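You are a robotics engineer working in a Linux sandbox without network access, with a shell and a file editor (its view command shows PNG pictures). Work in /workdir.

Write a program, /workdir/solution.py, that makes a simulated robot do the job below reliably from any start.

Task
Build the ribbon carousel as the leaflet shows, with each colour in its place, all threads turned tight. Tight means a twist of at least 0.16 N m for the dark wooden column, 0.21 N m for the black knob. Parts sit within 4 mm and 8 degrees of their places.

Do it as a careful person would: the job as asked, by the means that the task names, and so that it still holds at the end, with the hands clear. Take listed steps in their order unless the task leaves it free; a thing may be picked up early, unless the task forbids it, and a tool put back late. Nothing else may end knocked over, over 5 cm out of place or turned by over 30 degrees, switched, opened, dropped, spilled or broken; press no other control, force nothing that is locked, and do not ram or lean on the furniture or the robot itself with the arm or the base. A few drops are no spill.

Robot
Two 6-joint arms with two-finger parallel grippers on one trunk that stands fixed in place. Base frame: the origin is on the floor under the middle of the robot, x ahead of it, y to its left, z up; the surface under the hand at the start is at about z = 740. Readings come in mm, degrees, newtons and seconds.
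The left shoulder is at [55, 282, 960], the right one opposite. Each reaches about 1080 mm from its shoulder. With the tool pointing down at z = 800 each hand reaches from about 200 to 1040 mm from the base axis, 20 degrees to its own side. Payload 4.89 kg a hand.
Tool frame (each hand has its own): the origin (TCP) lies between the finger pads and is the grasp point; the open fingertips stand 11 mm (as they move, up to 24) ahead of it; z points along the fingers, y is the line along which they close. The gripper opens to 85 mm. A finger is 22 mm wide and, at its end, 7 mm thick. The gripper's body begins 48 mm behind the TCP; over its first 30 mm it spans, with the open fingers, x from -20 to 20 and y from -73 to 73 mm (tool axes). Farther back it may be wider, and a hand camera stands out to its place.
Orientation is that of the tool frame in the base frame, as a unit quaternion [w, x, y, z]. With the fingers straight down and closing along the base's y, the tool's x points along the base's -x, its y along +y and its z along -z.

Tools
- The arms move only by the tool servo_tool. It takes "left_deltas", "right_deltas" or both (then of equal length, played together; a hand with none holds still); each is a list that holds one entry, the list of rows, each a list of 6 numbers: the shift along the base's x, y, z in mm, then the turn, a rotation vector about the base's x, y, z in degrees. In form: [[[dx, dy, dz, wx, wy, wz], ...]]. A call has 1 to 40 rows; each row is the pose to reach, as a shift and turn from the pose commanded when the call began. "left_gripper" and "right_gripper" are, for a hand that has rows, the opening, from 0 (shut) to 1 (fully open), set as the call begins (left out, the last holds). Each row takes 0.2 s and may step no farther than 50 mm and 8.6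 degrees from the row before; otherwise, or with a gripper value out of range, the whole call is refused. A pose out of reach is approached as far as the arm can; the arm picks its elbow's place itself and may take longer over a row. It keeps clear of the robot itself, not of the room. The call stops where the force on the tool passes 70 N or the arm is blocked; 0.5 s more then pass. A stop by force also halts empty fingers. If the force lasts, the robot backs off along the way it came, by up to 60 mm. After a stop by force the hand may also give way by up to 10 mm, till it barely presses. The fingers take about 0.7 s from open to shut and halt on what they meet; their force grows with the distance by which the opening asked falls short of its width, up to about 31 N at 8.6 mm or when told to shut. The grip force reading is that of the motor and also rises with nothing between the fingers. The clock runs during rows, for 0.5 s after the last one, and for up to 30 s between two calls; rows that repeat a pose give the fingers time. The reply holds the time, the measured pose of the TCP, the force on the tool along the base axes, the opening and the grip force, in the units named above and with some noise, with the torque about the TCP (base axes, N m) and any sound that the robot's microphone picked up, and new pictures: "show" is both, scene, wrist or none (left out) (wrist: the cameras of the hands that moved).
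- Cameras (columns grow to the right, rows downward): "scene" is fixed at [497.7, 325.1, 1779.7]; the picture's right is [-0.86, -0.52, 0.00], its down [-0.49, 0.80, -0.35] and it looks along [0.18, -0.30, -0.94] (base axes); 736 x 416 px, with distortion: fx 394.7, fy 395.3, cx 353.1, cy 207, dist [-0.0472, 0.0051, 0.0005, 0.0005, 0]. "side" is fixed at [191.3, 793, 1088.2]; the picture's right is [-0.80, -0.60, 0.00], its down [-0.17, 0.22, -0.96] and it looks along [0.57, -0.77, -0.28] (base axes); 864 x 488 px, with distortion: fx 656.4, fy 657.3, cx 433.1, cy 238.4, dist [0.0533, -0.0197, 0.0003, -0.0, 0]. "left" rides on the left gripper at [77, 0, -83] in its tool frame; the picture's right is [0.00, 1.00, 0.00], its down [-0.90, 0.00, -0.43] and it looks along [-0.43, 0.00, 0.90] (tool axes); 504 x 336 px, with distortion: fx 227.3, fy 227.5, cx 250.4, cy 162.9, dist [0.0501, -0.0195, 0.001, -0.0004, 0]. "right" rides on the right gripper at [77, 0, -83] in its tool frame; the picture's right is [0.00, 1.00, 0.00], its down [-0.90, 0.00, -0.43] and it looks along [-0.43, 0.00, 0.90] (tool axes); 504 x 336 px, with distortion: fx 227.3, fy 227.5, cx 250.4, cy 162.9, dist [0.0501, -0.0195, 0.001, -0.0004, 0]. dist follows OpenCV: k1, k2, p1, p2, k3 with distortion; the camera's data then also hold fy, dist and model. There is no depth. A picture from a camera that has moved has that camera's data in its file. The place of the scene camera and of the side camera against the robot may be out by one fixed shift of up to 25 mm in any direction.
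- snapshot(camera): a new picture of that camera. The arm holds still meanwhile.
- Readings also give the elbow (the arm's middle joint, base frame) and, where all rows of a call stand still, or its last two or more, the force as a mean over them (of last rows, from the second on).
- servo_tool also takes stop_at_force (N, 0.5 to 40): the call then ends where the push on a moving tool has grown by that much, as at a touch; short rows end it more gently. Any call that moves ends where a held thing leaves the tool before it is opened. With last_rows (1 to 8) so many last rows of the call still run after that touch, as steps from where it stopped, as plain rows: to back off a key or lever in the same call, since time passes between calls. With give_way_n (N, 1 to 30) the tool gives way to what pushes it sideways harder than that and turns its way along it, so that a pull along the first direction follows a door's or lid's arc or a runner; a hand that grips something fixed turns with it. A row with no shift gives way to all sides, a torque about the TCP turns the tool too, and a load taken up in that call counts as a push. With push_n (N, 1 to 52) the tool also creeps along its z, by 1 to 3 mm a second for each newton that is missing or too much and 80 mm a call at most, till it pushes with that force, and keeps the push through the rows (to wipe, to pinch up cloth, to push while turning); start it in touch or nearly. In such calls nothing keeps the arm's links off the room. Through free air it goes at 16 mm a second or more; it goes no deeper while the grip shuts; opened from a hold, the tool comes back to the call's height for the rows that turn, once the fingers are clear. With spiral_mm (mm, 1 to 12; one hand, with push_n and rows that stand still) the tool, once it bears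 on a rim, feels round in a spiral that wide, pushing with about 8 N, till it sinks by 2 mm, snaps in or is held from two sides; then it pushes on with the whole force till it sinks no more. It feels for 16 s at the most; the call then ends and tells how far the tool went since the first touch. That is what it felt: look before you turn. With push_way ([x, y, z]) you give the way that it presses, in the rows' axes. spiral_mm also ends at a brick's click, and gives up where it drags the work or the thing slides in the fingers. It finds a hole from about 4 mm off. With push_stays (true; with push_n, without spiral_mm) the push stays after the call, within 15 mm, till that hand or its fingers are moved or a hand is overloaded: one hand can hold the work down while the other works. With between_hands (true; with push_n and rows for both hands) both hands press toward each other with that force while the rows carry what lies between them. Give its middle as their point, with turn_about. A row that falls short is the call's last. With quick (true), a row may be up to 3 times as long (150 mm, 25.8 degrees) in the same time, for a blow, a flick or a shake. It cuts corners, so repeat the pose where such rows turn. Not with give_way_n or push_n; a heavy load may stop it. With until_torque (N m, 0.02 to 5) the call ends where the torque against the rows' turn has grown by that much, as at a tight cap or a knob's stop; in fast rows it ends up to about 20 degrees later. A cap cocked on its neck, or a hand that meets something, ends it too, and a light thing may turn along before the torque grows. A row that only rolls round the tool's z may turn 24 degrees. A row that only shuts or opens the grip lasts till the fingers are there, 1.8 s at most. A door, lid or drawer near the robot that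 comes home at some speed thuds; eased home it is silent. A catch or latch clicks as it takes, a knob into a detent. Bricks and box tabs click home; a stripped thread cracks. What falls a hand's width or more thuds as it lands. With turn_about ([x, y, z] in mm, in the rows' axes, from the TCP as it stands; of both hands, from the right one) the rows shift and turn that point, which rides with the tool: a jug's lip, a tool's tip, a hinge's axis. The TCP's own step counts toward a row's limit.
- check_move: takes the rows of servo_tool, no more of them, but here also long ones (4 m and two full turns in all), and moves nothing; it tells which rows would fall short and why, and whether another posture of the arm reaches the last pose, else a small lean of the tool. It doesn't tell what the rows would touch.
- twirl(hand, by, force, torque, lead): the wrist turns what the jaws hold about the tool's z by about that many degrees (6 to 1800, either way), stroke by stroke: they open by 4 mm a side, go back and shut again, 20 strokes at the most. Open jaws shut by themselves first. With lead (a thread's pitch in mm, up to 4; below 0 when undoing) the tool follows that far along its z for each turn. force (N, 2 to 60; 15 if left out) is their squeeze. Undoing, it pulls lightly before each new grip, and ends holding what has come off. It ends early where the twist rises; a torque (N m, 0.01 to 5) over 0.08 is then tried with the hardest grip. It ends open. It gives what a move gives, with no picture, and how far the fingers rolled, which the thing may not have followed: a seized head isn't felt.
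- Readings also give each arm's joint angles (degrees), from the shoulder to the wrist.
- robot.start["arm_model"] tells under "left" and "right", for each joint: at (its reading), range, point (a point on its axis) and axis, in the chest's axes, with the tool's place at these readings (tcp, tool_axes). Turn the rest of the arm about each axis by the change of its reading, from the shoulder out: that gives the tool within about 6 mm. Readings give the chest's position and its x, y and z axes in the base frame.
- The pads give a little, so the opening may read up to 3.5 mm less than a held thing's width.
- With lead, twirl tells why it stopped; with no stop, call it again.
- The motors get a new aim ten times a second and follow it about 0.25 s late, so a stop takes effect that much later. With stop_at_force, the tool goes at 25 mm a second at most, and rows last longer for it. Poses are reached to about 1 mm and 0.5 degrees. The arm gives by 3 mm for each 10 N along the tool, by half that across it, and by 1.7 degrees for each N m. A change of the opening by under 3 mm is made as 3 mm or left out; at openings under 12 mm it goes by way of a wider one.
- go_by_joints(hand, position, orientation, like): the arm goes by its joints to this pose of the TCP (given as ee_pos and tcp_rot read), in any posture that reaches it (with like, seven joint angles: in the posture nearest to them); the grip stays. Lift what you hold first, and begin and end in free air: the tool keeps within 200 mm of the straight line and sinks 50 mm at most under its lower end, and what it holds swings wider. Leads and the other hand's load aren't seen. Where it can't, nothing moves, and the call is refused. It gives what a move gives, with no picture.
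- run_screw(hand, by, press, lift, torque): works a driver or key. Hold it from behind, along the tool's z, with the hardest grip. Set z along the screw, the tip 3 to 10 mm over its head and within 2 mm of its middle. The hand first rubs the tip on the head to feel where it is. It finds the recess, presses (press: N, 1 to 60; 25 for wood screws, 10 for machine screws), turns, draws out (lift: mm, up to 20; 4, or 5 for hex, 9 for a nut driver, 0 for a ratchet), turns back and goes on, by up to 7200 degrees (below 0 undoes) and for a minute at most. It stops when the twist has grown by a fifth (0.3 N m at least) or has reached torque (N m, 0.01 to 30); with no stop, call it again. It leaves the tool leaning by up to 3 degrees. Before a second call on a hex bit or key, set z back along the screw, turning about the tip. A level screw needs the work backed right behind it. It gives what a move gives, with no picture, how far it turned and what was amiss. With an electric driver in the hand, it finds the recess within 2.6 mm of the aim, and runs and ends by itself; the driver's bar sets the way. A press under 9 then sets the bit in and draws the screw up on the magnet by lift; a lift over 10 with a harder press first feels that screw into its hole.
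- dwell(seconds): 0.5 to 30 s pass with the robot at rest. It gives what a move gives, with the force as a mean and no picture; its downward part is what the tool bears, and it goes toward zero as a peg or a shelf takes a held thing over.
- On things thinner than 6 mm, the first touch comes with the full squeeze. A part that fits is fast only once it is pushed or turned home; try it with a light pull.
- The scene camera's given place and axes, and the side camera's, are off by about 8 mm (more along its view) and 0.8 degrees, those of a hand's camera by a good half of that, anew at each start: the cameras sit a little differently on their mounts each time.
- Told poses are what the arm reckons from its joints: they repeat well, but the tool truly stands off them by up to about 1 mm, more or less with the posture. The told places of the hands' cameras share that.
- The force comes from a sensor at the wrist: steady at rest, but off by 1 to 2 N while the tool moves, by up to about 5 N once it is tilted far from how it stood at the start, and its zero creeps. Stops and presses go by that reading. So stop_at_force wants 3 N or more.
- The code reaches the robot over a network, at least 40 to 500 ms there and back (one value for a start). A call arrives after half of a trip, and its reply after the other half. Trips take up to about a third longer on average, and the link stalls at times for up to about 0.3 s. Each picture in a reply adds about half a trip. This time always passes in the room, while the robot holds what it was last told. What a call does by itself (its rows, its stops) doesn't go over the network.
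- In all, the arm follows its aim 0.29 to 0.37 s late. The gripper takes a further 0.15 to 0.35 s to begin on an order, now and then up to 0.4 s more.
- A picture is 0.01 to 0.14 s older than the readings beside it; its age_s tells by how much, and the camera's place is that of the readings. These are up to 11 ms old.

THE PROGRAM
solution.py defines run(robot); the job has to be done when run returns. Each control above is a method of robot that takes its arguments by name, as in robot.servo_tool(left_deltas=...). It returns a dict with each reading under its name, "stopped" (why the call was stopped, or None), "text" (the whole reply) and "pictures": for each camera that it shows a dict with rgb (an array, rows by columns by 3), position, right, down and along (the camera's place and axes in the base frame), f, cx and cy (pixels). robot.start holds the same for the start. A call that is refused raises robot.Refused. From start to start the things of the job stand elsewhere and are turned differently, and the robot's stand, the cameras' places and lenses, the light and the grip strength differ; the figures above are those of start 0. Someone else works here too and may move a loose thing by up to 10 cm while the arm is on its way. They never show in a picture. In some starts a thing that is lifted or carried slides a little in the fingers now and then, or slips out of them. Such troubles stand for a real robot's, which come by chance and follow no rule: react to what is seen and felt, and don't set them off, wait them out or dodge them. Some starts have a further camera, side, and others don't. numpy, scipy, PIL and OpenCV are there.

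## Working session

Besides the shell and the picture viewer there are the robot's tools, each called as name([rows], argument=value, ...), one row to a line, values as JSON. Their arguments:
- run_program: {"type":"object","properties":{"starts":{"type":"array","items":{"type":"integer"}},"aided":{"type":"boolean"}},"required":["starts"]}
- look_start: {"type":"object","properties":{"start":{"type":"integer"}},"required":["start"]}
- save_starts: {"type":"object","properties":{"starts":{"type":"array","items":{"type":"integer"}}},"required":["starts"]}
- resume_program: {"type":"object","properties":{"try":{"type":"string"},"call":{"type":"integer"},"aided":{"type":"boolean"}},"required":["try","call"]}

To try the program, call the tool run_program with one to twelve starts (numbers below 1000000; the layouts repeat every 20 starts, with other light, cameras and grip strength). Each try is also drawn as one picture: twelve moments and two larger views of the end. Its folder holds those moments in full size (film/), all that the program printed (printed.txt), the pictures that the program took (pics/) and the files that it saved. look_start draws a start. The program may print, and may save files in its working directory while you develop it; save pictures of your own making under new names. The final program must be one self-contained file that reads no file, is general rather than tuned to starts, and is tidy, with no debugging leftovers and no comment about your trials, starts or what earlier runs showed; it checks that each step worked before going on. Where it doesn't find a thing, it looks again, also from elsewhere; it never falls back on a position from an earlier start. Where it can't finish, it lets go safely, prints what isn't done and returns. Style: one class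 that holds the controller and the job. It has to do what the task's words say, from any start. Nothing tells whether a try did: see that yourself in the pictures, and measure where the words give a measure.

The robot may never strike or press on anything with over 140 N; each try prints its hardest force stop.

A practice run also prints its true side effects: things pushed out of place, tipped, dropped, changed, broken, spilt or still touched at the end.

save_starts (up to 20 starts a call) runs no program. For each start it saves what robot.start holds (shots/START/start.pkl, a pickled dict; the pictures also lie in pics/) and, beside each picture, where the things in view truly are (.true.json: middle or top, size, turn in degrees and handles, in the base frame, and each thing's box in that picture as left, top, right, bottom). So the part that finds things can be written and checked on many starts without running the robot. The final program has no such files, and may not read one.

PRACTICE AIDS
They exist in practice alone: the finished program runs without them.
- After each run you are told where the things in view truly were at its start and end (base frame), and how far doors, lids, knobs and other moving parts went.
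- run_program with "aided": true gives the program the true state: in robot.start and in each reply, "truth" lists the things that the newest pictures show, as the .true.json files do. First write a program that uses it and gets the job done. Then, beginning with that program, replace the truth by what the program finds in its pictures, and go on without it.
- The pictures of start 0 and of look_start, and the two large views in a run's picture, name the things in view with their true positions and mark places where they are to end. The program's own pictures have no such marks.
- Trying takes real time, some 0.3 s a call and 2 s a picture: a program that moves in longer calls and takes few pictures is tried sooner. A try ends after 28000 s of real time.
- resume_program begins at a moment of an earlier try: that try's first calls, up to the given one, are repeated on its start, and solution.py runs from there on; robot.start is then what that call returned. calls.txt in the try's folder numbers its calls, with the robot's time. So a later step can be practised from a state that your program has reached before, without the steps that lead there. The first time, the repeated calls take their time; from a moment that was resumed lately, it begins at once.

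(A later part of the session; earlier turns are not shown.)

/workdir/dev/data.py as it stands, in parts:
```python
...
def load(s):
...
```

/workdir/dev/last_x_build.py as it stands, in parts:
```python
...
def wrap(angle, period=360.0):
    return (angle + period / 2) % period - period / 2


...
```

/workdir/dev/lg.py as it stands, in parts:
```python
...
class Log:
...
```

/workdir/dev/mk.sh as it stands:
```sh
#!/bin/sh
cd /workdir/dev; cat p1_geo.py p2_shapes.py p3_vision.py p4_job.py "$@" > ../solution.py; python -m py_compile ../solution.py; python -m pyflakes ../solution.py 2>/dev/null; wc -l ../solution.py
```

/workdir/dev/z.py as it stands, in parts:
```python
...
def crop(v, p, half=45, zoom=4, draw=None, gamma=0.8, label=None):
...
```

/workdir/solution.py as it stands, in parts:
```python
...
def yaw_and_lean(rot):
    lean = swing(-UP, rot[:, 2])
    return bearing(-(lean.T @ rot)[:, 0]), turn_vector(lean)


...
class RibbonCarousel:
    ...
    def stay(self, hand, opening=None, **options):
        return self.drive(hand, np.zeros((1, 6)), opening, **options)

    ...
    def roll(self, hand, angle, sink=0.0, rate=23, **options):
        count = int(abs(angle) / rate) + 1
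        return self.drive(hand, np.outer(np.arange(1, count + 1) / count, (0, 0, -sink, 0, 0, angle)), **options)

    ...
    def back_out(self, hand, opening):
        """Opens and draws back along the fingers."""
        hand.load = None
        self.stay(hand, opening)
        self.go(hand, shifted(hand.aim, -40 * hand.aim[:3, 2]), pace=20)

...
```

```bash
cd /workdir; sed -n 565,640p runs/025_start171/calls.txt | cut -c1-200; ls runs/025_start171 runs/026_start171 runs/027_start171; cat runs/026_start171/printed.txt runs/027_start171/printed.txt runs/028_start171/printed.txt | cut -c1-1200
```

```text
565 1105.0 s servo_tool
566 1108.2 s servo_tool
567 1110.4 s servo_tool
568 1119.8 s servo_tool
569 1121.2 s servo_tool
570 1124.3 s servo_tool
571 1125.9 s servo_tool
572 1135.7 s servo_tool
573 1137.1 s servo_tool
574 1140.3 s servo_tool
575 1142.3 s servo_tool
576 1151.7 s servo_tool
577 1153.0 s servo_tool
578 1156.2 s servo_tool
579 1157.8 s servo_tool
580 1168.0 s servo_tool
581 1169.4 s servo_tool
582 1172.6 s servo_tool
583 1174.0 s servo_tool
584 1177.0 s servo_tool
585 1178.0 s servo_tool
586 1179.0 s servo_tool
587 1180.0 s servo_tool
588 1181.4 s servo_tool
589 1182.4 s servo_tool
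590 1183.4 s servo_tool
591 1184.4 s servo_tool
592 1185.5 s servo_tool
593 1186.5 s servo_tool
594 1187.5 s servo_tool
595 1188.5 s servo_tool
596 1189.5 s servo_tool
597 1190.5 s servo_tool
598 1191.5 s servo_tool
599 1192.4 s servo_tool
600 1193.5 s servo_tool
601 1194.5 s servo_tool
602 1195.5 s servo_tool
603 1196.5 s servo_tool
604 1197.5 s servo_tool
605 1198.6 s servo_tool
606 1199.6 s servo_tool
607 1200.6 s servo_tool
608 1202.4 s servo_tool
609 1203.6 s servo_tool
610 1205.2 s servo_tool
611 1206.2 s servo_tool
612 1207.4 s servo_tool
613 1208.4 s servo_tool
614 1209.8 s servo_tool
615 1210.8 s servo_tool
616 1212.4 s servo_tool
617 1213.4 s servo_tool
618 1217.2 s servo_tool
runs/025_start171:
calls.txt
film
film.png
pics
printed.txt
solution.py

runs/026_start171:
calls.txt
film
film.png
pics
printed.txt
solution.py

runs/027_start171:
calls.txt
film
film.png
pics
printed.txt
solution.py
grip 40.1 -13 c-95 f-110 [24, 20, 19] F4 | -15 c-96 f-110 [32, 33, 27] F5 | -17 c-96 f-110 [40, 35, 37] F4 | -19 c-96 f-110 [52, 52, 50] F4 | -21 c-96 f-110 [57, 53, 49] F4 | -23 c-96 f-110 [48, 51, 42] F5 | -25 c-96 f-110 [48, 45, 44] F5 | -27 c-96 f-110 [44, 46, 41] F5 | -29 c-96 f-110 [39, 41, 39] F4 | -31 c-96 f-110 [33, 34, 35] F4 | -33 c-96 f-110 [32, 32, 28] F4 | -35 c-96 f-110 [26, 25, 23] F4 | -37 c-96 f-110 [31, 26, 33] F5 | -39 c-96 f-110 [43, 40, 33] F4 | -41 c-96 f-110 [45, 50, 39] F4 | -42 c-96 f-110 [50, 57, 55] F4 | -45 c-96 f-110 [57, 54, 53] F5 | -47 c-96 f-110 [50, 47, 48] F3 | -49 c-96 f-110 [43, 40, 41] F3 | -51 c-96 f-110 [42, 38, 44] F2
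130 k-146 col-96 cov10 f-110 T0.01 | 50 k134 col-96 cov10 f-110 T-0.09 | 44 k128 col-96 cov10 f-110 T0.20 | 40 k123 col-96 cov10 f-110 T0.27 | 38 k122 col-96 cov9 f-110 T0.29 | 36 k120 col-96 cov9 f-110 T0.32 | 36 k120 col-96 cov10 f-110 T0.00
52 T-0.08 | 46 T0.17 | 40 T0.26 | 38 T0.30 | 36 T0.31 | 36 k120 col-96 cov9 f-110 T0.21 | 36 k120 col-96 cov9 f-110 T-0.02
```

View /workdir/runs/025_start171/film.png

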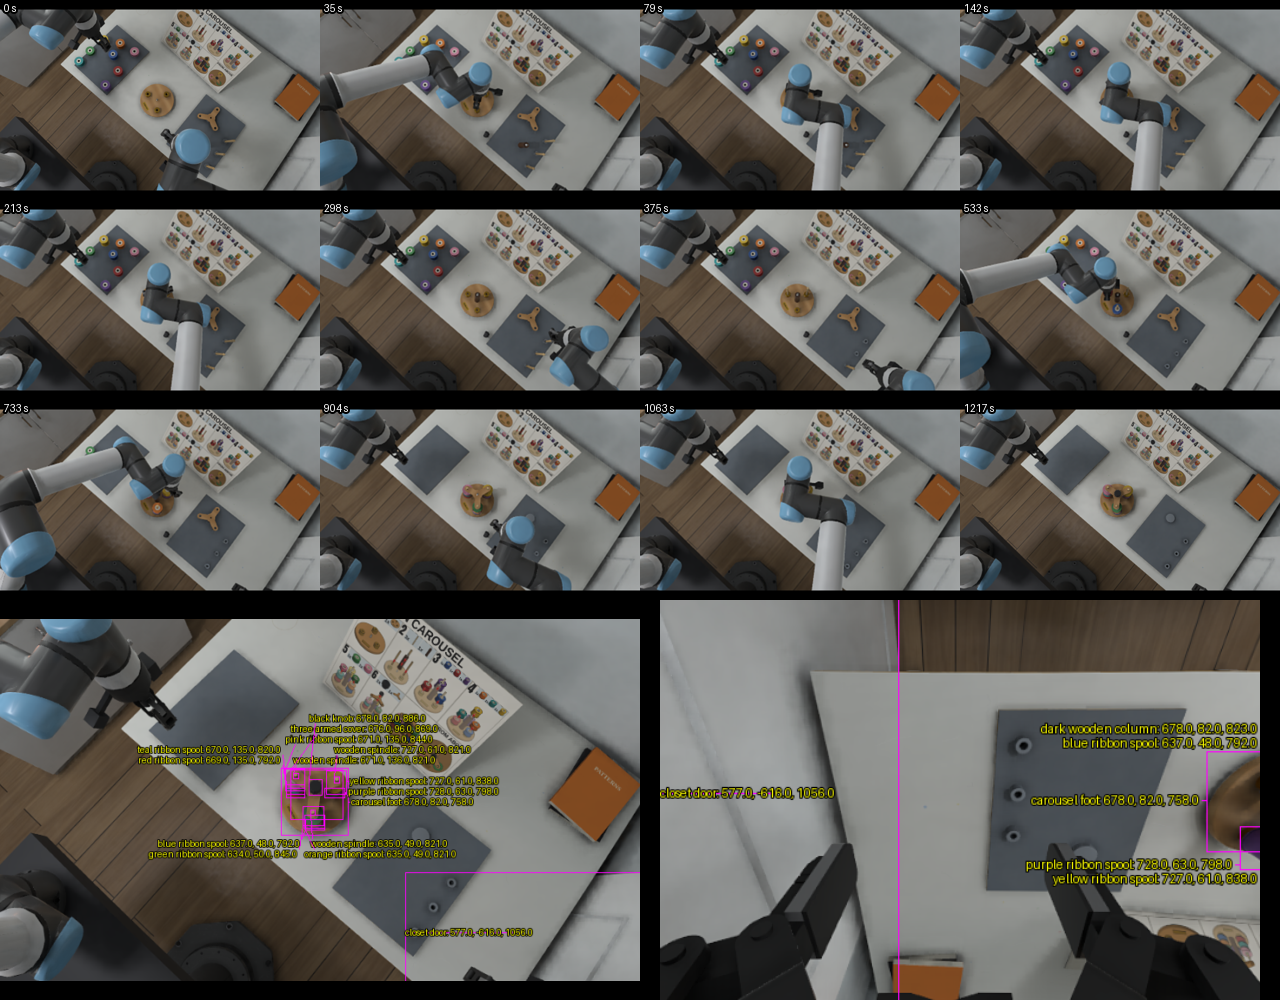

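```bash
cd /workdir; cat runs/025_start171/printed.txt; ls runs/025_start171/film; ls runs/025_start171/pics | tail -12; tail -25 runs/028_start171/calls.txt; head -3 runs/028_start171/calls.txt;  sed -n 455,565p runs/025_start171/calls.txt | awk '{printf "%s:%.1f ", $1, $2-p; p=$2}'
```

```text
Trouble: the cover has not stayed in its place.
Not done: cover.
00_0s.png
01_35s.png
02_79s.png
03_142s.png
04_213s.png
05_298s.png
06_375s.png
07_533s.png
08_733s.png
09_904s.png
10_1063s.png
11_1217s.png
590_right.json
590_right.png
596_right.json
596_right.png
666_right.json
666_right.png
668_right.json
668_right.png
670_right.json
670_right.png
672_right.json
672_right.png
587 1182.8 s servo_tool
588 1184.2 s servo_tool
589 1185.2 s servo_tool
590 1186.2 s servo_tool
591 1187.2 s servo_tool
592 1188.6 s servo_tool
593 1189.6 s servo_tool
594 1190.6 s servo_tool
595 1191.6 s servo_tool
596 1192.5 s servo_tool
597 1193.6 s servo_tool
598 1194.6 s servo_tool
599 1195.5 s servo_tool
600 1196.5 s servo_tool
601 1197.5 s servo_tool
602 1198.5 s servo_tool
603 1199.5 s servo_tool
604 1200.5 s servo_tool
605 1201.5 s servo_tool
606 1202.5 s servo_tool
607 1204.4 s servo_tool
608 1205.8 s servo_tool
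609 1206.8 s servo_tool
610 1207.8 s servo_tool
611 1208.8 s servo_tool
1 2.4 s servo_tool
2 3.9 s servo_tool
3 4.9 s servo_tool
455:867.5 456:3.5 457:1.0 458:1.5 459:1.0 460:1.3 461:1.0 462:1.6 463:1.0 464:1.5 465:1.0 466:1.3 467:1.4 468:1.0 469:1.1 470:3.6 471:1.0 472:2.4 473:1.4 474:1.2 475:1.0 476:1.7 477:0.9 478:3.8 479:1.0 480:2.4 481:1.8 482:4.3 483:5.4 484:1.0 485:1.2 486:2.6 487:1.0 488:2.3 489:1.4 490:2.2 491:3.4 492:6.7 493:3.3 494:1.3 495:1.5 496:1.3 497:1.6 498:1.0 499:1.5 500:1.0 501:1.7 502:1.0 503:3.2 504:6.3 505:1.0 506:1.1 507:2.7 508:1.0 509:2.3 510:1.4 511:1.0 512:1.8 513:3.2 514:6.5 515:3.1 516:1.4 517:1.2 518:1.4 519:1.8 520:1.0 521:1.5 522:1.0 523:2.0 524:5.3 525:1.0 526:1.2 527:2.3 528:1.0 529:1.6 530:1.4 531:1.4 532:2.4 533:0.9 534:1.6 535:1.0 536:1.3 537:1.1 538:1.0 539:1.3 540:3.1 541:1.4 542:1.2 543:1.6 544:1.0 545:4.4 546:1.0 547:2.0 548:1.0 549:1.0 550:1.0 551:1.6 552:10.6 553:1.4 554:3.2 555:2.0 556:9.9 557:1.4 558:3.1 559:2.2 560:7.4 561:1.4 562:3.2 563:1.6 564:8.6 565:1.4 
```

```bash
cd /workdir; cat > dev/p9_x.py <<'EOF'

class X(RibbonCarousel):
    def __init__(s, robot):
        s.robot = robot
        s.left, s.right = s.hands = [Record(name=n, side=d, load=None, held=None, white=None) for n, d in (('left', 1), ('right', -1))]
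        s.read(robot.start)
        for h in s.hands: h.aim = h.tool
        s.out = []
    def read(s, r):
        super().read(r); s.r = r
    def st(s):
        h = s.right; t = []
        for k in range(3):
            s.stay(h, **(dict(show='wrist') if k == 2 else {})); t.append(h.twist)
        d = {t['name']: t for t in s.r['truth']}; y = lambda n: d.get(n, {}).get('yaw', 999)
        s.out.append('%.0f k%.0f col%.0f cov%.0f f%.0f T%.2f' % (yaw_and_lean(h.tool[:3, :3])[0], y('black knob'), y('dark wooden column'), y('three-armed cover'), y('carousel foot'), np.mean(t)))
        return np.mean(t)
def run(robot):
    x = X(robot); h = x.right
    print(robot.start['time_s'], robot.start['stopped'], robot.start['right_wrist_torque'])
    if robot.start['time_s'] > 1200:
        x.st()
    else:
        for i in range(12):
            t = x.st()
            if t > 0.31: break
            x.roll(h, -np.clip((0.305 - t) / 0.022, 2, 6), 0.4 * (i < 5), 3)
        x.back_out(h, 42.5); x.st()
    print(' | '.join(x.out))
EOF
sh dev/mk.sh p9_x.py
```

```text
1412 ../solution.py
```

resume_program(try="025_start171", call=584, aided=true)

```text
start 171: the program ran to its end; ended at 1206 s after 24 calls; force stops 0; side effects: none; picture: runs/029_start171/film.png
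truly, at the start (base frame, mm): carousel foot middle [678.0, 82.0, 758.0], turned -110.0 degrees; wooden spindle middle [585.0, -305.0, 807.0], turned -90.0 degrees; wooden spindle middle [660.0, -305.0, 807.0], turned -90.0 degrees; wooden spindle middle [735.0, -305.0, 807.0], turned -90.0 degrees; purple ribbon spool middle [565.0, 328.0, 767.0], turned -39.0 degrees; yellow ribbon spool middle [745.0, 511.0, 765.0], turned 28.0 degrees; red ribbon spool middle [664.0, 335.0, 761.0], turned -168.0 degrees; teal ribbon spool middle [572.0, 531.0, 760.0], turned 7.0 degrees; pink ribbon spool middle [803.0, 345.0, 756.0], turned 52.0 degrees; blue ribbon spool middle [716.0, 418.0, 761.0], turned -141.0 degrees; orange ribbon spool middle [788.0, 433.0, 760.0], turned 179.0 degrees; green ribbon spool middle [654.0, 532.0, 756.0], turned 31.0 degrees; three-armed cover middle [794.0, -180.0, 760.0], turned -90.0 degrees; dark wooden column middle [645.0, -225.0, 808.0], turned -90.0 degrees; black knob middle [576.0, -64.0, 755.0], turned -167.0 degrees; ribbon spool board middle [701.0, 418.0, 743.0], turned -92.0 degrees
truly, at the end (base frame, mm): carousel foot middle [678.0, 82.0, 758.0], turned -110.0 degrees; wooden spindle middle [637.0, 48.0, 821.0], turned -91.0 degrees; wooden spindle middle [670.0, 135.0, 821.0], turned -80.0 degrees; wooden spindle middle [729.0, 64.0, 821.0], turned -95.0 degrees; purple ribbon spool middle [729.0, 64.0, 797.0], turned -47.0 degrees; yellow ribbon spool middle [730.0, 64.0, 837.0], turned 22.0 degrees; red ribbon spool middle [670.0, 136.0, 791.0], turned 144.0 degrees; teal ribbon spool middle [670.0, 136.0, 820.0], turned -28.0 degrees; pink ribbon spool middle [671.0, 135.0, 844.0], turned 16.0 degrees; blue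 ribbon spool middle [638.0, 48.0, 791.0], turned -129.0 degrees; orange ribbon spool middle [638.0, 48.0, 820.0], turned -171.0 degrees; green ribbon spool middle [637.0, 49.0, 844.0], turned 26.0 degrees; three-armed cover middle [676.0, 95.0, 869.0], turned 10.0 degrees; dark wooden column middle [678.0, 82.0, 823.0], turned -96.0 degrees; black knob middle [678.0, 82.0, 886.0], turned 120.0 degrees; ribbon spool board middle [701.0, 418.0, 743.0], turned -92.0 degrees
1179.8 stopped in row 12 (right hand): the torque grew by the amount asked; the commanded pose is now the measured one [0.0, 0.1, -0.13]
51 k135 col-96 cov10 f-110 T-0.10 | 45 k129 col-96 cov10 f-110 T0.17 | 39 k123 col-96 cov10 f-110 T0.27 | 38 k122 col-96 cov9 f-110 T0.29 | 36 k119 col-96 cov9 f-110 T0.32 | 35 k120 col-96 cov10 f-110 T-0.01
```

```bash
cd /workdir; python - <<'EOF'
a=[float(l.split()[1]) for l in open('runs/025_start171/calls.txt')]
b=[float(l.split()[1]) for l in open('runs/029_start171/calls.txt')]
p=0
for i,(x,y) in enumerate(zip(a[:585],b)):
    if abs((y-x)-p)>0.25: print(i+1, round(x-a[i-1],1), round(y-b[i-1],1), round(y-x,1)); p=y-x
EOF
python - <<'EOF'
import json,glob
for f in sorted(glob.glob('/workdir/runs/025_start171/pics/*right.json'))[-8:]:
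    d=json.load(open(f)); print(f[-14:], {k:d[k] for k in d if k in ('position','right','age_s')})
EOF
```

```text
583 1.4 4.2 2.8
585_right.json {'position': [629.0, 88.3, 1082.8], 'right': [0.0975, 0.9952, -0.0009], 'age_s': 0.018}
587_right.json {'position': [678.2, 84.0, 1027.0], 'right': [0.0974, 0.9952, -0.0008], 'age_s': 0.025}
590_right.json {'position': [602.2, 91.6, 1004.3], 'right': [0.097, 0.9952, -0.0006], 'age_s': 0.046}
596_right.json {'position': [633.5, 87.3, 1032.3], 'right': [0.0887, 0.996, -0.0014], 'age_s': 0.041}
666_right.json {'position': [641.1, 55.9, 1032.5], 'right': [-0.5953, 0.8036, -0.0058], 'age_s': 0.031}
668_right.json {'position': [642.6, 57.4, 1031.5], 'right': [-0.5952, 0.8035, 0.0031], 'age_s': 0.022}
670_right.json {'position': [613.4, 97.7, 1032.9], 'right': [-0.5949, 0.8038, 0.0037], 'age_s': 0.029}
672_right.json {'position': [672.4, 17.1, 1032.9], 'right': [-0.595, 0.8037, 0.0037], 'age_s': 0.03}
```

```bash
cd /workdir; ls runs/029_start171/pics | tail; python - <<'EOF'
from PIL import Image
import glob
a=['runs/025_start171/pics/%s_right.png'%n for n in ('596','666','668')]
b=sorted(glob.glob('runs/029_start171/pics/*right.png'))[-1:]
ims=[Image.open(f).convert('RGB').crop((130,20,380,250)).resize((625,575),Image.LANCZOS) for f in a+b]
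W=Image.new('RGB',(1250,1150))
for i,m in enumerate(ims): W.paste(m,((i%2)*625,(i//2)*575))
W.save('view/c171.png')
EOF
```

```text
649_right.json
649_right.png
653_right.json
653_right.png
657_right.json
657_right.png
661_right.json
661_right.png
666_right.json
666_right.png
```

View /workdir/view/c171.png

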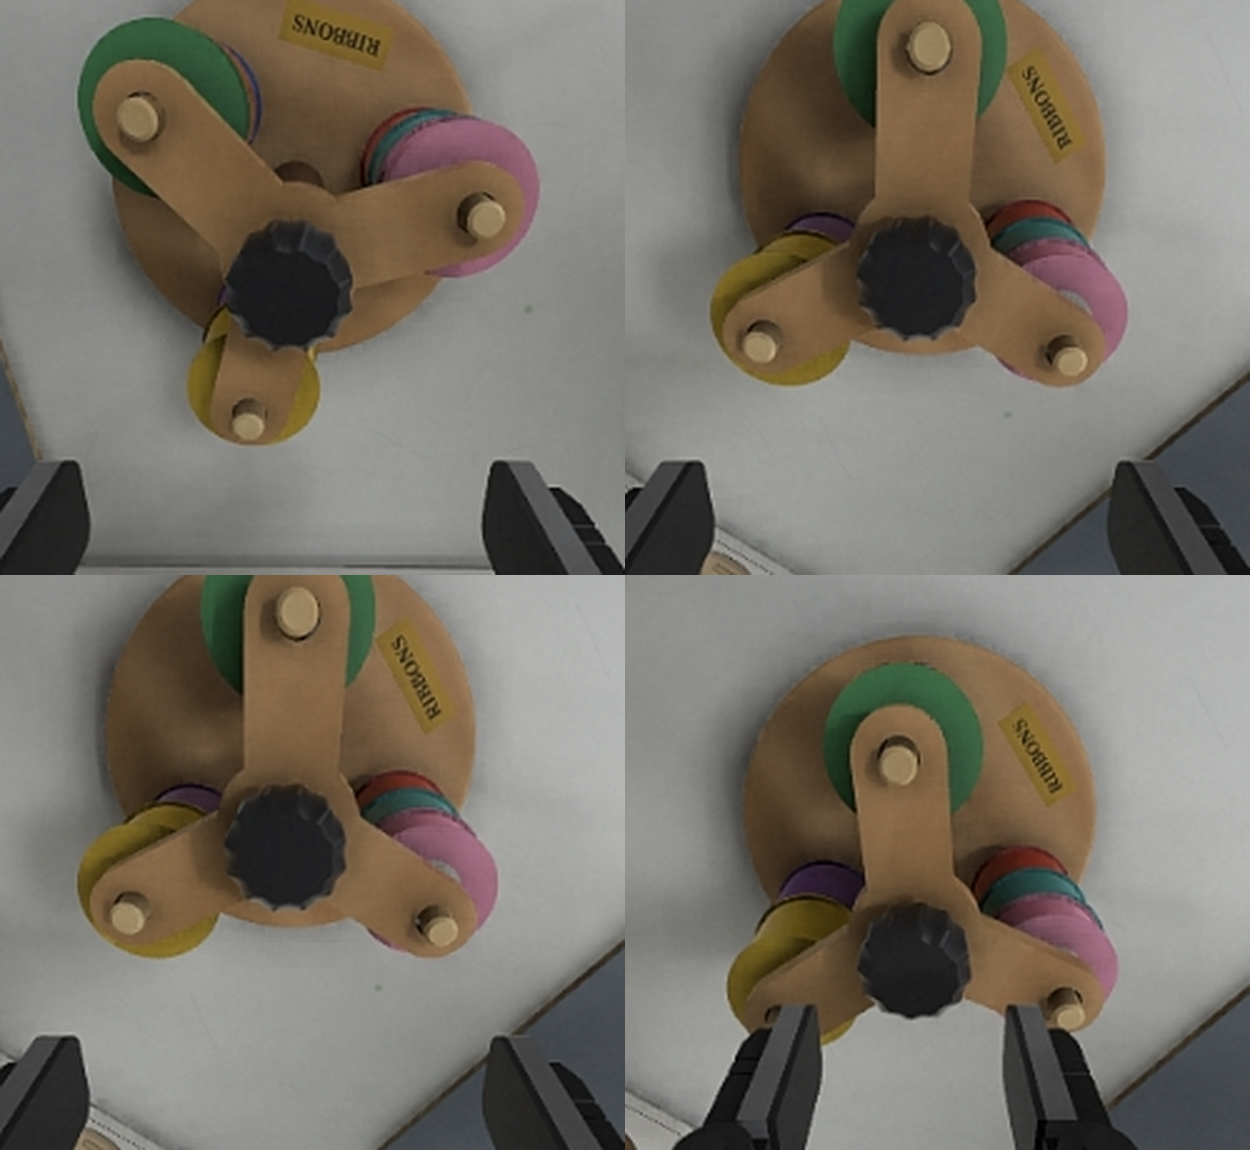

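resume_program(try="025_start171", call=611, aided=true)

```text
start 171: the program ran to its end; ended at 1212 s after 3 calls; force stops 0; side effects: none; picture: runs/030_start171/film.png
truly, at the start (base frame, mm): carousel foot middle [678.0, 82.0, 758.0], turned -110.0 degrees; wooden spindle middle [585.0, -305.0, 807.0], turned -90.0 degrees; wooden spindle middle [660.0, -305.0, 807.0], turned -90.0 degrees; wooden spindle middle [735.0, -305.0, 807.0], turned -90.0 degrees; purple ribbon spool middle [565.0, 328.0, 767.0], turned -39.0 degrees; yellow ribbon spool middle [745.0, 511.0, 765.0], turned 28.0 degrees; red ribbon spool middle [664.0, 335.0, 761.0], turned -168.0 degrees; teal ribbon spool middle [572.0, 531.0, 760.0], turned 7.0 degrees; pink ribbon spool middle [803.0, 345.0, 756.0], turned 52.0 degrees; blue ribbon spool middle [716.0, 418.0, 761.0], turned -141.0 degrees; orange ribbon spool middle [788.0, 433.0, 760.0], turned 179.0 degrees; green ribbon spool middle [654.0, 532.0, 756.0], turned 31.0 degrees; three-armed cover middle [794.0, -180.0, 760.0], turned -90.0 degrees; dark wooden column middle [645.0, -225.0, 808.0], turned -90.0 degrees; black knob middle [576.0, -64.0, 755.0], turned -167.0 degrees; ribbon spool board middle [701.0, 418.0, 743.0], turned -92.0 degrees
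truly, at the end (base frame, mm): carousel foot middle [678.0, 82.0, 758.0], turned -110.0 degrees; wooden spindle middle [637.0, 48.0, 821.0], turned -91.0 degrees; wooden spindle middle [670.0, 135.0, 821.0], turned -80.0 degrees; wooden spindle middle [729.0, 64.0, 821.0], turned -95.0 degrees; purple ribbon spool middle [729.0, 64.0, 797.0], turned -47.0 degrees; yellow ribbon spool middle [730.0, 64.0, 837.0], turned 22.0 degrees; red ribbon spool middle [670.0, 136.0, 791.0], turned 144.0 degrees; teal ribbon spool middle [670.0, 136.0, 820.0], turned -28.0 degrees; pink ribbon spool middle [671.0, 135.0, 844.0], turned 16.0 degrees; blue ribbon spool middle [638.0, 48.0, 791.0], turned -129.0 degrees; orange ribbon spool middle [638.0, 48.0, 820.0], turned -171.0 degrees; green ribbon spool middle [637.0, 49.0, 844.0], turned 26.0 degrees; three-armed cover middle [676.0, 95.0, 869.0], turned 9.0 degrees; dark wooden column middle [678.0, 82.0, 823.0], turned -96.0 degrees; black knob middle [678.0, 82.0, 886.0], turned 120.0 degrees; ribbon spool board middle [701.0, 418.0, 743.0], turned -92.0 degrees
1208.9 None [-0.05, 0.09, 0.0]
36 k120 col-96 cov9 f-110 T0.00
```

```bash
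cd /workdir; cat dev/tw5.py | head -60; cat dev/lg.py | head -50; cat dev/p9_dev.py
```

```text
from lg import *
import glob,sys
exec(open('p4_job.py').read())
parts={p.name:p for p in build_plan()}; cover=parts['cover']; knob=parts['black knob']
for d in sorted(sum([glob.glob(f'/workdir/runs/{a}_start*') for a in sys.argv[1:]],[])):
    run=d.split('/')[-1]; L=Log(run); out=[]
    vs=[i for i,e in enumerate(L.views) if e['v'].get('fr')=='confirm' and e['stage'] in('cover','black knob')]
    for i in vs[:1]+vs[-1:]:
        e=L.views[i]; t={t['name']:t for t in e['truth']}; f,c=t.get('carousel foot'),t.get('three-armed cover')
        if not(f and c): continue
        v=L.view(i); foot=[x for x in L.fits if x[0]=='fit_foot' and x[1]==[i]][0][3]
        others=[(p.shape.lumps,e['poses'][n]) for n,p in parts.items() if n!='cover' and e['poses'][n] is not None]
        r=fit(cover.shape,foot@pose(cover.place),[v],(1,1,4,3,3,3),None,others); seen=inv(foot)@r.pose
        out.append('%+.0f/%+.1f s%.2f t%.1f'%(wrap(c['yaw']-f['yaw'],120),bearing(seen[:3,0]),r.support,tilt(seen)))
    last={}
    for e in L.views:
        for t in e['truth']:
            if 'spool' in t['name'] or 'cover' in t['name'] or 'spindle' in t['name']: last[t['name']]=(t['tilt'],e['call'])
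    print(run[9:],out,[(n[:6],t) for n,t in last.items() if t[0]>8])
from eng import *
np.set_printoptions(precision=2, suppress=True, linewidth=200)
class Log:
    def __init__(s, run):
        d = pickle.load(open(f'/workdir/runs/{run}/log.pkl', 'rb')); s.views = d['views']; s.calls = d['calls']; s.fits = d['fits']; s.run = run
    def view(s, no):
        e = s.views[no]; v = Record(**e['v']); develop(v, e['white'] if e['white'] is not None else table_white(v.rgb)); v.e = e; return v
    def truth(s, call, name):
        for c in range(call, -1, -1):
            for t in s.calls[c][2].get('truth', []):
                if t['name'] == name: return c, t
    def show(s, a, b, hand='right'):
        for i in range(a, min(b, len(s.calls))):
            st, names, r = s.calls[i]
            w, x, y, z = r[hand + '_tcp_rot']; yl = yaw_and_lean(Rotation.from_quat([x, y, z, w]).as_matrix())
            print(i, round(r['time_s']), '<'.join(n for n in names[1:5] if n not in ('drive',)), r[hand + '_ee_pos'], round(yl[0], 1), yl[1][:2].round(1), 'F', r[hand + '_force'], 'o', r[hand + '_opening'], (r.get('stopped') or '')[:50])
    def fitsof(s, a, b):
        for n, vs, st, p, sup, cnt in s.fits:
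            if a <= s.views[vs[-1]]['call'] <= b: print(n, vs, 'c', s.views[vs[-1]]['call'], st[:3, 3], '->', p[:3, 3], 'yaw %.1f tilt %.1f' % (bearing(p[:3, 0]), tilt(p)), sup, cnt)


import pickle, time, sys
np.set_printoptions(precision=2, suppress=True, linewidth=200)
_fit = fit
FITS = []
def fit(shape, start, views, *a, **k):
    r = _fit(shape, start, views, *a, **k)
    f = sys._getframe(1); FITS.append((f.f_code.co_name, [getattr(v, 'no', -1) for v in views], start, r.pose, round(r.support, 2), 0))
    return r
class Dev(RibbonCarousel):
    def __init__(s, robot):
        s.views = []; s.calls = []; s.ev = []; s.truth = []; s.stage = ''; s.t = 0; s.opts = {}; s.states = {}
        super().__init__(robot)
    def drive(s, hand, rows, opening=None, **o):
        s.opts = dict(o, row=np.array(rows[-1]), aim=hand.aim)
        return super().drive(hand, rows, opening, **o)
    def read(s, r):
        super().read(r); s.t = r['time_s']; s.truth = r.get('truth', [])
        f = sys._getframe(1); names = []
        while f and len(names) < 7:
            n = f.f_code.co_name; f = f.f_back
            if n not in ('read', 'drive') and n not in names[-1:]: names.append(n)
        s.calls.append((s.stage, ['read'] + names, dict({k: v for k, v in r.items() if k not in ('pictures', 'text', 'arm_model')}, opts=s.opts)))
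        for k in r:
            if 'sound' in k or 'out of reach' in k or 'spiral' in k or 'heard' in k: s.log('NOTE', k, str(r[k])[:150])
    def look(s, hand):
        v = super().look(hand); v.no = len(s.views); f = sys._getframe(1)
        while f.f_code.co_name in ('look_down', 'look_from', '<listcomp>'): f = f.f_back
        v.fr = f.f_code.co_name
        s.views.append(dict(v={k: x for k, x in vars(v).items() if k not in ('hsv', 'tones', 'maps', 'free')}, hand=hand.name, white=hand.white, seat=hand.seat, stage=s.stage, truth=s.truth, call=len(s.calls) - 1,
                            load=hand.load and hand.load.name, held=hand.held, poses={t.name: t.pose for t in (s.foot, *s.parts)}))
        return v
    def log(s, *a): s.ev.append('%4.0f c%d %s: ' % (s.t, len(s.calls) - 1, s.stage) + ' '.join(str(np.round(x, 2)) if isinstance(x, (float, np.ndarray)) else str(x) for x in a))
    def state(s):
        return pickle.dumps({k: getattr(s, k) for k in ('left', 'right', 'hands', 'foot', 'parts', 'fixtures', 'spots')})
    def mount(s, part):
        s.stage = part.name; s.states[len(s.calls) - 1] = s.state(); s.log('begin')
        try: super().mount(part)
        except Exception as e: s.log('TROUBLE', e); raise
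    def take(s, hand, part, views, option):
        if option: s.log('take', 'yaw/lean', *yaw_and_lean((part.pose @ option.grip)[:3, :3]), 'pitch', 180 - tilt(option.grip), 'open', option.opening, 'at', part.pose[:3, 3], 'tilt', tilt(part.pose))
        super().take(hand, part, views, option)
    def set_down(s, hand, *a, **k):
        p = hand.load; super().set_down(hand, *a, **k); s.log('set_down', p.pose[:3, 3], p.pose[:3, 2])
    def travel(s, *a):
        r = super().travel(*a)
        if r: s.log('NOTE travel touched', a[0].tool[:3, 3], a[1][:3, 3])
        return r
    def peg_tip(s, hand, peg, yaw):
        r = super().peg_tip(hand, peg, yaw)
        s.log('tip', peg.name, (r - apply(s.foot.pose, peg.place))[:2], FITS[-1][4:]); return r
    def measure_load(s, hand, view, **k):
        old = hand.held; n = len(FITS); super().measure_load(hand, view, **k); sh = hand.load.shape
        d = centre(sh, hand.held) - centre(sh, old); a = turn_vector(hand.held[:3, :3] @ old[:3, :3].T)
        if norm(d) > 1.2 or norm(a) > 1.5 or hand.held is old: s.log('load moved', d, a, max([f[4] for f in FITS[n:]] or [0]), 'view', view.no)
    def lower(s, hand, part, entry, end, w):
        n = len(s.calls); r = super().lower(hand, part, entry, end, w); at = hand.tool @ hand.held
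        s.log('lower', r, 'spiral' * any('spiral_mm' in c[2]['opts'] for c in s.calls[n:]), 'off', at[:3, 3] - end, 'tilt', tilt(at), 'yaw', yaw_and_lean(hand.tool[:3, :3])[0])
        return r
    def confirm(s, hand, part, highest):
        n = len(FITS); r = super().confirm(hand, part, highest)
        for f in FITS[n:]:
            if f[0] == 'confirm': s.log('confirm', r, (inv(s.foot.pose) @ f[3])[:3, 3] - part.place, 'tilt', tilt(f[3]), f[4:], 'foot', [g[4] for g in FITS[n:] if g[0] == 'fit_foot'][:3], s.foot.pose[:2, 3], bearing(s.foot.pose[:3, 0]))
        return r
    def steady_twist(s, hand):
        r = super().steady_twist(hand); s.log('twist', float(yaw_and_lean(hand.tool[:3, :3])[0]), float(r), 'Fz', s.calls[-1][2][hand.name + '_force'][2]); return r
    def dump(s):
        pickle.dump(dict(views=s.views, calls=s.calls, fits=FITS, states=s.states), open('log.pkl', 'wb')); open('events.txt', 'w').write('\n'.join(s.ev) + '\n')
def run(robot):
    d = Dev(robot)
    try: d.run()
    finally: d.dump()
```

```bash
cd /workdir/dev; cat > tw6.py <<'EOF'
from lg import *
import glob,sys
for d in sorted(sum([glob.glob(f'/workdir/runs/{a}_start*') for a in sys.argv[1:]],[])):
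    run=d.split('/')[-1]
    try: L=Log(run)
    except Exception: continue
    vs=[e for e in L.views if e['v'].get('fr')=='confirm' and e['stage']=='black knob']
    if len(vs)<2: continue
    o=[]
    for e in (vs[0],vs[-1]):
        t={t['name']:t for t in e['truth']}; y=lambda n:t.get(n,{}).get('yaw',np.nan)
        o.append((y('black knob'),y('dark wooden column'),y('three-armed cover'),y('carousel foot')))
    (k0,c0,v0,f0),(k1,c1,v1,f1)=o
    print(run,'k-c start %4.0f end %4.0f  dk %4.0f | col-foot %4.0f -> %4.0f | cover-foot %3.0f -> %3.0f | dfoot %3.0f'%(wrap(k0-c0),wrap(k1-c1),wrap(k1-c1-k0+c0),wrap(c0-f0),wrap(c1-f1),wrap(v0-f0,120),wrap(v1-f1,120),wrap(f1-f0)))
EOF
python tw6.py 024 015
```

```text
015_start81 k-c start  -93 end -165  dk  -72 | col-foot   50 ->   44 | cover-foot   0 ->  -6 | dfoot  -1
015_start82 k-c start -124 end -129  dk   -5 | col-foot  175 ->  175 | cover-foot   0 ->   0 | dfoot   0
015_start83 k-c start  -81 end  -95  dk  -14 | col-foot  -54 ->  -60 | cover-foot  -1 ->  -6 | dfoot   0
015_start84 k-c start -135 end -138  dk   -3 | col-foot -126 -> -130 | cover-foot   0 ->  -5 | dfoot   0
015_start85 k-c start -130 end -142  dk  -12 | col-foot  -24 ->  -24 | cover-foot   0 ->   1 | dfoot  -1
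015_start87 k-c start -137 end -140  dk   -3 | col-foot -100 -> -103 | cover-foot   1 ->  -2 | dfoot   0
015_start91 k-c start  128 end  124  dk   -4 | col-foot   23 ->   14 | cover-foot   0 ->  -8 | dfoot   0
015_start92 k-c start  145 end  128  dk  -17 | col-foot   82 ->   82 | cover-foot   0 ->  -1 | dfoot   0
015_start94 k-c start   80 end   80  dk    0 | col-foot  -41 ->  -47 | cover-foot  -1 ->  -7 | dfoot   0
015_start97 k-c start   62 end   57  dk   -5 | col-foot -140 -> -145 | cover-foot   1 ->  -4 | dfoot   0
015_start98 k-c start -149 end -154  dk   -5 | col-foot   18 ->   11 | cover-foot   0 ->  -6 | dfoot   0
015_start99 k-c start   37 end   22  dk  -15 | col-foot  127 ->  124 | cover-foot   0 ->  -4 | dfoot   0
024_start156 k-c start  -54 end  -60  dk   -6 | col-foot   69 ->   70 | cover-foot   0 ->   1 | dfoot  -1
024_start158 k-c start -143 end -149  dk   -6 | col-foot   12 ->   12 | cover-foot   0 ->   0 | dfoot   0
024_start224 k-c start -140 end -156  dk  -16 | col-foot -121 -> -121 | cover-foot   0 ->   0 | dfoot   0
024_start85 k-c start -133 end -136  dk   -3 | col-foot  -21 ->  -21 | cover-foot   0 ->   0 | dfoot   0
024_start91 k-c start -135 end -141  dk   -6 | col-foot   14 ->   14 | cover-foot   0 ->  -1 | dfoot   0
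024_start92 k-c start  136 end  121  dk  -15 | col-foot   89 ->   89 | cover-foot  -1 ->  -1 | dfoot   0
024_start94 k-c start   90 end   74  dk  -16 | col-foot  -51 ->  -50 | cover-foot  -1 ->   0 | dfoot  -3
024_start98 k-c start -143 end -146  dk   -3 | col-foot   11 ->   11 | cover-foot   0 ->   0 | dfoot -13
```

```bash
cd /workdir; python - <<'EOF'
a=[float(l.split()[1]) for l in open('runs/025_start171/calls.txt')]
for r in ('026','027','030'):
    b=[float(l.split()[1]) for l in open(f'runs/{r}_start171/calls.txt')]
    p=0;o=[]
    for i,(x,y) in enumerate(zip(a,b)):
        if abs((y-x)-p)>0.05: o.append((i+1, round(x-a[i-1],1), round(y-b[i-1],1), round(y-x,1))); p=y-x
    print(r,len(b),o[:6])
a=[float(l.split()[1]) for l in open('runs/022_start156/calls.txt')]
b=[float(l.split()[1]) for l in open('runs/023_start156/calls.txt')]
p=0;o=[]
for i,(x,y) in enumerate(zip(a,b)):
    if abs((y-x)-p)>0.05: o.append((i+1, round(x-a[i-1],1), round(y-b[i-1],1), round(y-x,1))); p=y-x
print(o[:5])
EOF
cd dev; python - <<'EOF'
from lg import *
L=Log('024_start91')
idx=[i for i,c in enumerate(L.calls) if c[0]=='black knob' and 'screw_down' in c[1]]
for i in idx:
    st,n,r=L.calls[i]; w,x,y,z=r['right_tcp_rot']; yl=yaw_and_lean(Rotation.from_quat([x,y,z,w]).as_matrix())
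    print(i,'%.1f'%(r['time_s']-L.calls[i-1][2]['time_s']),n[1][:6],'%.0f'%yl[0],r['right_ee_pos'][2],'F',r['right_force'][2],'T',r['right_wrist_torque'][2],'o',r['right_opening'],(r['stopped'] or '')[:18])
EOF
```

```text
026 203 [(123, 1.0, 0.9, -0.1), (124, 1.0, 1.1, 0.0), (125, 1.0, 1.2, 0.2), (132, 0.9, 1.0, 0.3), (133, 1.9, 1.1, -0.5), (134, 1.4, 1.0, -0.9)]
027 612 [(352, 4.8, 4.6, -0.2), (353, 1.3, 1.4, -0.1), (360, 1.8, 1.5, -0.4), (365, 1.2, 1.3, -0.3), (366, 2.3, 2.2, -0.4), (373, 1.7, 1.6, -0.5)]
030 614 [(583, 1.4, 4.2, 2.8), (597, 1.0, 0.9, 2.7), (599, 0.9, 1.0, 2.8), (600, 1.1, 1.0, 2.7), (605, 1.1, 1.0, 2.6), (608, 1.8, 1.9, 2.7)]
[(552, 1.4, 1.0, -0.4), (553, 2.1, 0.9, -1.6), (554, 1.0, 1.6, -1.0), (555, 0.9, 2.6, 0.7), (556, 1.0, 0.9, 0.6)]
566 5.1 go 130 943.4 F -0.1 T 0.0 o 42.4 
567 1.2 go 130 943.6 F -0.8 T 0.0 o 42.4 
568 2.4 feel 130 910.8 F 0.1 T 0.01 o 42.4 
569 1.3 stay 130 911.1 F 0.1 T 0.01 o 42.4 
570 1.2 stay 130 911.1 F 0.1 T 0.02 o 42.4 
571 1.3 stay 130 911.1 F 0.2 T 0.01 o 42.4 
572 2.3 stay 130 911.2 F 0.1 T 0.0 o 32.1 
573 7.1 roll -130 910.3 F -0.4 T 0.05 o 32.1 
574 1.7 stay -130 910.3 F -0.3 T 0.02 o 42.9 
575 3.5 roll 130 910.1 F 0.4 T 0.01 o 42.9 
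576 2.6 stay 130 910.3 F 0.6 T 0.01 o 31.6 
577 6.6 roll -130 909.2 F -0.7 T 0.03 o 31.6 
578 1.7 stay -130 909.2 F 0.1 T 0.01 o 42.4 
579 3.5 roll 130 908.7 F -0.3 T 0.02 o 42.4 
580 2.5 stay 130 909.0 F 0.8 T 0.04 o 31.3 
581 5.5 roll -130 908.2 F -0.4 T 0.04 o 31.3 
582 1.7 stay -130 908.1 F -0.8 T 0.01 o 42.4 
583 3.5 roll 130 908.3 F -0.7 T 0.0 o 42.4 
584 1.8 stay 130 908.5 F 0.0 T 0.0 o 32.1 
585 7.9 roll -130 907.4 F -0.2 T 0.04 o 32.1 
586 1.7 stay -130 907.3 F 0.1 T -0.01 o 42.9 
587 3.5 roll 130 907.7 F -0.3 T 0.02 o 42.9 
588 1.9 stay 130 907.8 F 0.1 T 0.02 o 31.6 
589 6.3 roll -130 906.9 F 0.3 T 0.05 o 31.6 
590 1.7 stay -130 906.9 F 0.3 T 0.02 o 42.4 
591 3.4 roll 130 906.2 F -0.4 T 0.01 o 42.4 
592 2.6 stay 130 906.4 F -0.1 T 0.04 o 31.6 
593 5.5 roll -130 905.5 F -0.6 T 0.04 o 31.6 
594 1.7 stay -130 905.5 F -0.8 T 0.01 o 42.4 
595 3.4 roll 130 905.5 F 0.0 T 0.03 o 42.4 
596 2.4 stay 130 905.6 F 0.0 T 0.01 o 32.1 
597 5.9 roll -130 904.6 F 0.2 T 0.04 o 32.1 
598 1.7 stay -130 904.6 F 0.0 T 0.01 o 42.9 
599 3.4 roll 130 904.4 F -0.1 T 0.02 o 42.9 
600 1.9 stay 130 904.4 F -0.1 T 0.01 o 31.6 
601 5.9 roll -130 903.8 F 0.1 T 0.03 o 31.3 
602 1.7 stay -130 903.7 F -0.4 T 0.01 o 42.4 
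603 3.5 roll 130 903.7 F -0.2 T 0.01 o 42.4 
604 2.3 stay 130 903.9 F 0.2 T 0.02 o 31.6 
605 2.5 roll 55 903.7 F 0.1 T -0.3 o 30.8 stopped in row 9 (
606 1.3 stay 57 903.7 F -0.3 T -0.26 o 30.8 
607 1.3 stay 57 903.7 F -0.4 T -0.2 o 30.8 
608 1.3 stay 57 903.7 F 0.0 T -0.17 o 30.8 
609 1.7 roll 52 903.7 F -0.4 T 0.31 o 30.8 
610 1.2 stay 52 903.7 F -0.3 T 0.23 o 30.8 
611 1.3 stay 52 903.7 F -0.1 T 0.22 o 30.8 
612 1.3 stay 52 903.7 F 0.0 T 0.22 o 30.8 
613 1.5 roll 48 903.7 F 2.6 T 0.52 o 30.8 
614 1.2 stay 48 903.7 F 2.0 T 0.4 o 30.8 
615 1.3 stay 48 903.7 F 2.8 T 0.36 o 30.8 
616 1.3 stay 48 903.7 F 2.5 T 0.31 o 30.8 
617 1.6 stay 47 902.8 F -0.6 T 0.02 o 42.1 
618 1.7 go 47 943.0 F -0.4 T 0.0 o 42.1 
```

```bash
cd /workdir; cp dev/sol_025.py solution.py; cd dev; python tw5.py 015 024 2>&1 | cut -c1-150; for s in 156 158 224 85 91 92 94 98; do echo -n "$s col: "; grep "column: twist" ../runs/024_start$s/events.txt | awk '{printf "%.0f:%.2f ", $7, $8}'; echo; echo -n "   knob: "; grep "knob: twist" ../runs/024_start$s/events.txt | awk '{printf "%.0f:%.2f ", $6, $7}'; echo; done; cat ../runs/023_start156/printed.txt | cut -c1-1500
```

```text
81 ['+0/-0.0 s0.82 t0.2', '-6/-6.0 s0.81 t0.4'] []
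82 ['+0/+0.1 s0.90 t0.0', '+0/-0.0 s0.87 t0.0'] []
83 ['-1/-0.6 s0.90 t0.4', '-6/-6.0 s0.81 t0.6'] []
84 ['+0/-0.2 s0.86 t0.6', '-5/-4.2 s0.83 t0.6'] []
85 ['+0/+0.3 s0.90 t0.5', '+1/+1.2 s0.89 t1.3'] []
87 ['+1/+0.7 s0.90 t0.2', '-2/-1.9 s0.83 t0.3'] []
91 ['+0/+0.6 s0.89 t0.2', '-8/-7.4 s0.75 t2.3'] []
92 ['+0/-0.1 s0.89 t0.3', '-1/-0.2 s0.88 t0.1'] []
94 ['-1/-0.2 s0.88 t0.7', '-7/-6.2 s0.79 t0.9'] []
97 ['+1/+0.9 s0.83 t0.5', '-4/-4.8 s0.85 t1.2'] []
98 ['+0/+0.3 s0.83 t0.4', '-6/-6.0 s0.84 t0.8'] []
99 ['+0/+0.1 s0.88 t0.0', '-4/-3.5 s0.84 t0.3'] []
156 ['+0/+0.6 s0.81 t0.2', '+1/+0.3 s0.83 t0.2'] []
158 ['+0/+0.3 s0.85 t0.4', '+0/-0.1 s0.84 t0.4'] []
224 ['+0/+0.1 s0.86 t0.9', '+0/+0.1 s0.82 t0.4'] []
85 ['+0/+0.1 s0.89 t0.5', '+0/+0.0 s0.82 t0.3'] []
91 ['+0/+0.1 s0.91 t0.3', '-1/-0.2 s0.88 t0.5'] []
92 ['-1/-0.5 s0.88 t0.1', '-1/-0.9 s0.87 t0.2'] []
94 ['-1/-0.5 s0.86 t0.7', '+0/-0.3 s0.84 t1.4'] []
98 ['+0/+0.4 s0.84 t0.3', '+0/-7.1 s0.60 t0.8'] []
156 col: 130:-0.01 9:-0.15 4:0.16 0:0.22 -1:0.20 -4:0.22 -5:0.24 -7:0.25 -10:0.25 -11:0.51 
   knob: 130:0.01 59:-0.25 53:0.20 48:0.32 46:0.37 
158 col: 130:0.02 8:-0.13 3:0.18 -0:0.20 -2:0.26 -4:0.28 -6:0.25 -8:0.26 -10:0.27 -13:0.28 -14:0.18 -18:0.28 -20:0.34 
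   knob: 130:0.01 57:-0.11 52:0.25 49:0.20 44:0.31 42:0.30 40:0.30 38:0.34 
224 col: 130:0.03 5:-0.18 -0:0.22 -2:0.20 -5:0.24 -6:0.28 -9:0.26 -10:0.28 -12:0.35 
   knob: 130:0.03 48:-0.09 42:0.32 40:0.39 
85 col: 130:-0.01 5:-0.17 -0:0.22 -2:0.24 -4:0.23 -6:0.27 -8:0.26 -10:0.25 -12:0.31 
   knob: 130:-0.02 63:-0.11 57:0.12 51:0.07 45:0.22 42:0.28 40:0.28 38:0.33 
91 col: 130:0.01 8:-0.13 3:0.16 -1:0.19 -3:0.20 -5:0.25 -7:0.23 -9:0.22 -11:0.24 -13:0.24 -15:0.28 -17:0.39 
   knob: 130:0.01 57:-0.21 52:0.22 48:0.36 
92 col: 130:0.05 7:-0.14 1:0.28 -1:0.22 -3:0.25 -5:0.26 -7:0.24 -9:0.30 -11:0.36 
   knob: 130:0.06 49:-0.06 43:0.16 37:0.10 31:0.20 26:0.25 20:0.38 
94 col: 130:0.00 6:-0.14 1:0.18 -1:0.21 -3:0.21 -5:0.20 -7:0.24 -9:0.25 -11:0.23 -13:0.23 -15:0.32 
   knob: 130:0.01 58:-0.04 52:0.02 46:0.04 40:0.01 -4:-0.08 -9:0.14 -16:0.14 -21:0.21 -26:0.23 -30:0.30 -32:0.32 -34:0.31 -36:0.34 
98 col: 130:0.02 8:-0.12 3:0.21 1:0.24 -1:0.28 -3:0.27 -5:0.29 -7:0.28 -9:0.27 -11:0.34 
   knob: 130:0.03 53:-0.03 47:0.12 41:0.17 36:0.20 30:0.28 28:0.34 
start z 903.7 foot -155.0 130/k-57 c-1 T0.01 F0
base foot -155.0 58/k-129 c-3 T-0.12 F0 | 53/k-133 c-3 T0.18 F2 | 48/k-138 c-4 T0.21 F2 | 44/k-143 c-7 T0.28 F4 | 39/k-148 c-9 T0.32 F4
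  undo foot -155.0 44/k-143 c-5 T-0.22 F4 | 50/k-137 c+1 T-0.18 F4 | 58/k-129 c+9 T-0.21 F4 | 98/k-95 c+1 T-0.03 F5 | 100/k-95 c+1 T-0.01 F0
nosink foot -155.0 75/k-121 c+5 T-0.10 F1 | 70/k-125 c+0 T0.09 F0 | 65/k-130 c-5 T0.15 F0 | 60/k-135 c-9 T0.24 F0 | 56/k-139 c-10 T0.29 F-0
  undo foot -155.0 61/k-134 c-5 T-0.14 F-0 | 67/k-128 c+1 T-0.12 F0 | 75/k-120 c+8 T-0.11 F-0 | 115/k-80 c+2 T-0.01 F0 | 100/k-80 c+2 T0.00 F-0
pull foot 175.0 65/k-115 c+0 T-0.04 F-1 | 61/k-119 c-4 T0.07 F-1 | 56/k-124 c-9 T0.15 F-4 | 51/k-129 c-10 T0.15 F-8 | 46/k-134 c-11 T0.10 F-8 | 40/k-139 c-11 T0.11 F-8 | 36/k-144 c-10 T0.20 F-5 | 31/k-149 c-11 T0.20 F-5 | 26/k-154 c-12 T0.24 F-5 | 21/k-159 c-12 T0.13 F-5
  undo foot 176.0 26/k-153 c-6 T-0.11 F-5 | 33/k-147 c+0 T-0.04 F-5 | 40/k-139 c+8 T-0.11 F-5 | 80/k-99 c+3 T-0.03 F-5 | 100/k-99 c+3 T-0.01 F-0
pull foot 176.0 64/k-134 c-5 T-0.03 F-0 | 60/k-138 c-10 T0.10 F0 | 55/k-143 c-11 T0.20 F-3 | 50/k-147 c-12 T0.22 F-3 | 45/k-151 c-13 T0.28 F-3 | 40/k-155 c-15 T0.33 F-3
  undo foot 176.0 46/k-150 c-9 T0.04 F-3 | 51/k-144 c-3 T0.01 F-4 | 59/k-136 c+5 T-0.05 F-3 | 99/k-96 c+3 T-0.03 F-3 | 100/k-96 c+3 T-0.03 F-0
nosink foot 176.0 81/k-116 c-2 T-0.01 F0 | 76/k-120 c-7 T0.05 F0 | 71/k-125 c-10 T0.12 F0 | 66/k-130 c-12 T0.22 F-0 | 61/k-135 c-13 T0.24 F-0 | 56/k-140 c-15 T0.30 F-0
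  undo foot 176.0 62/k-134 c-9 T0.04 F-0 | 68/k-128 c-3 T-0.03 F-0 | 76/k-120 c+5 T-0.06 F0 | 116/k-80 c+3 T-0.01 F-0 | 100/k-80 c+3 T-0.01 F0
hard foot 176.0 66/k-114 c-5 T0.01 F0 | 61/k-119 c-10 T0.12 F2 | 56/k-124 c-12 T0.22 F4 | 51/k-128 c-14 T0.24 F8 | 46/k-133 c-15 T0.32 F8
  undo foot 176.0 52/k-127 c-9 T0.03 F8 | 58/k-122 c-4 T-0.04 F8 | 66/k-114 c+4 T-0.07 F8 | 106/k-74 c+3 T-0.06 F8 | 100/k-74 c+3 T-0.01 F0
```

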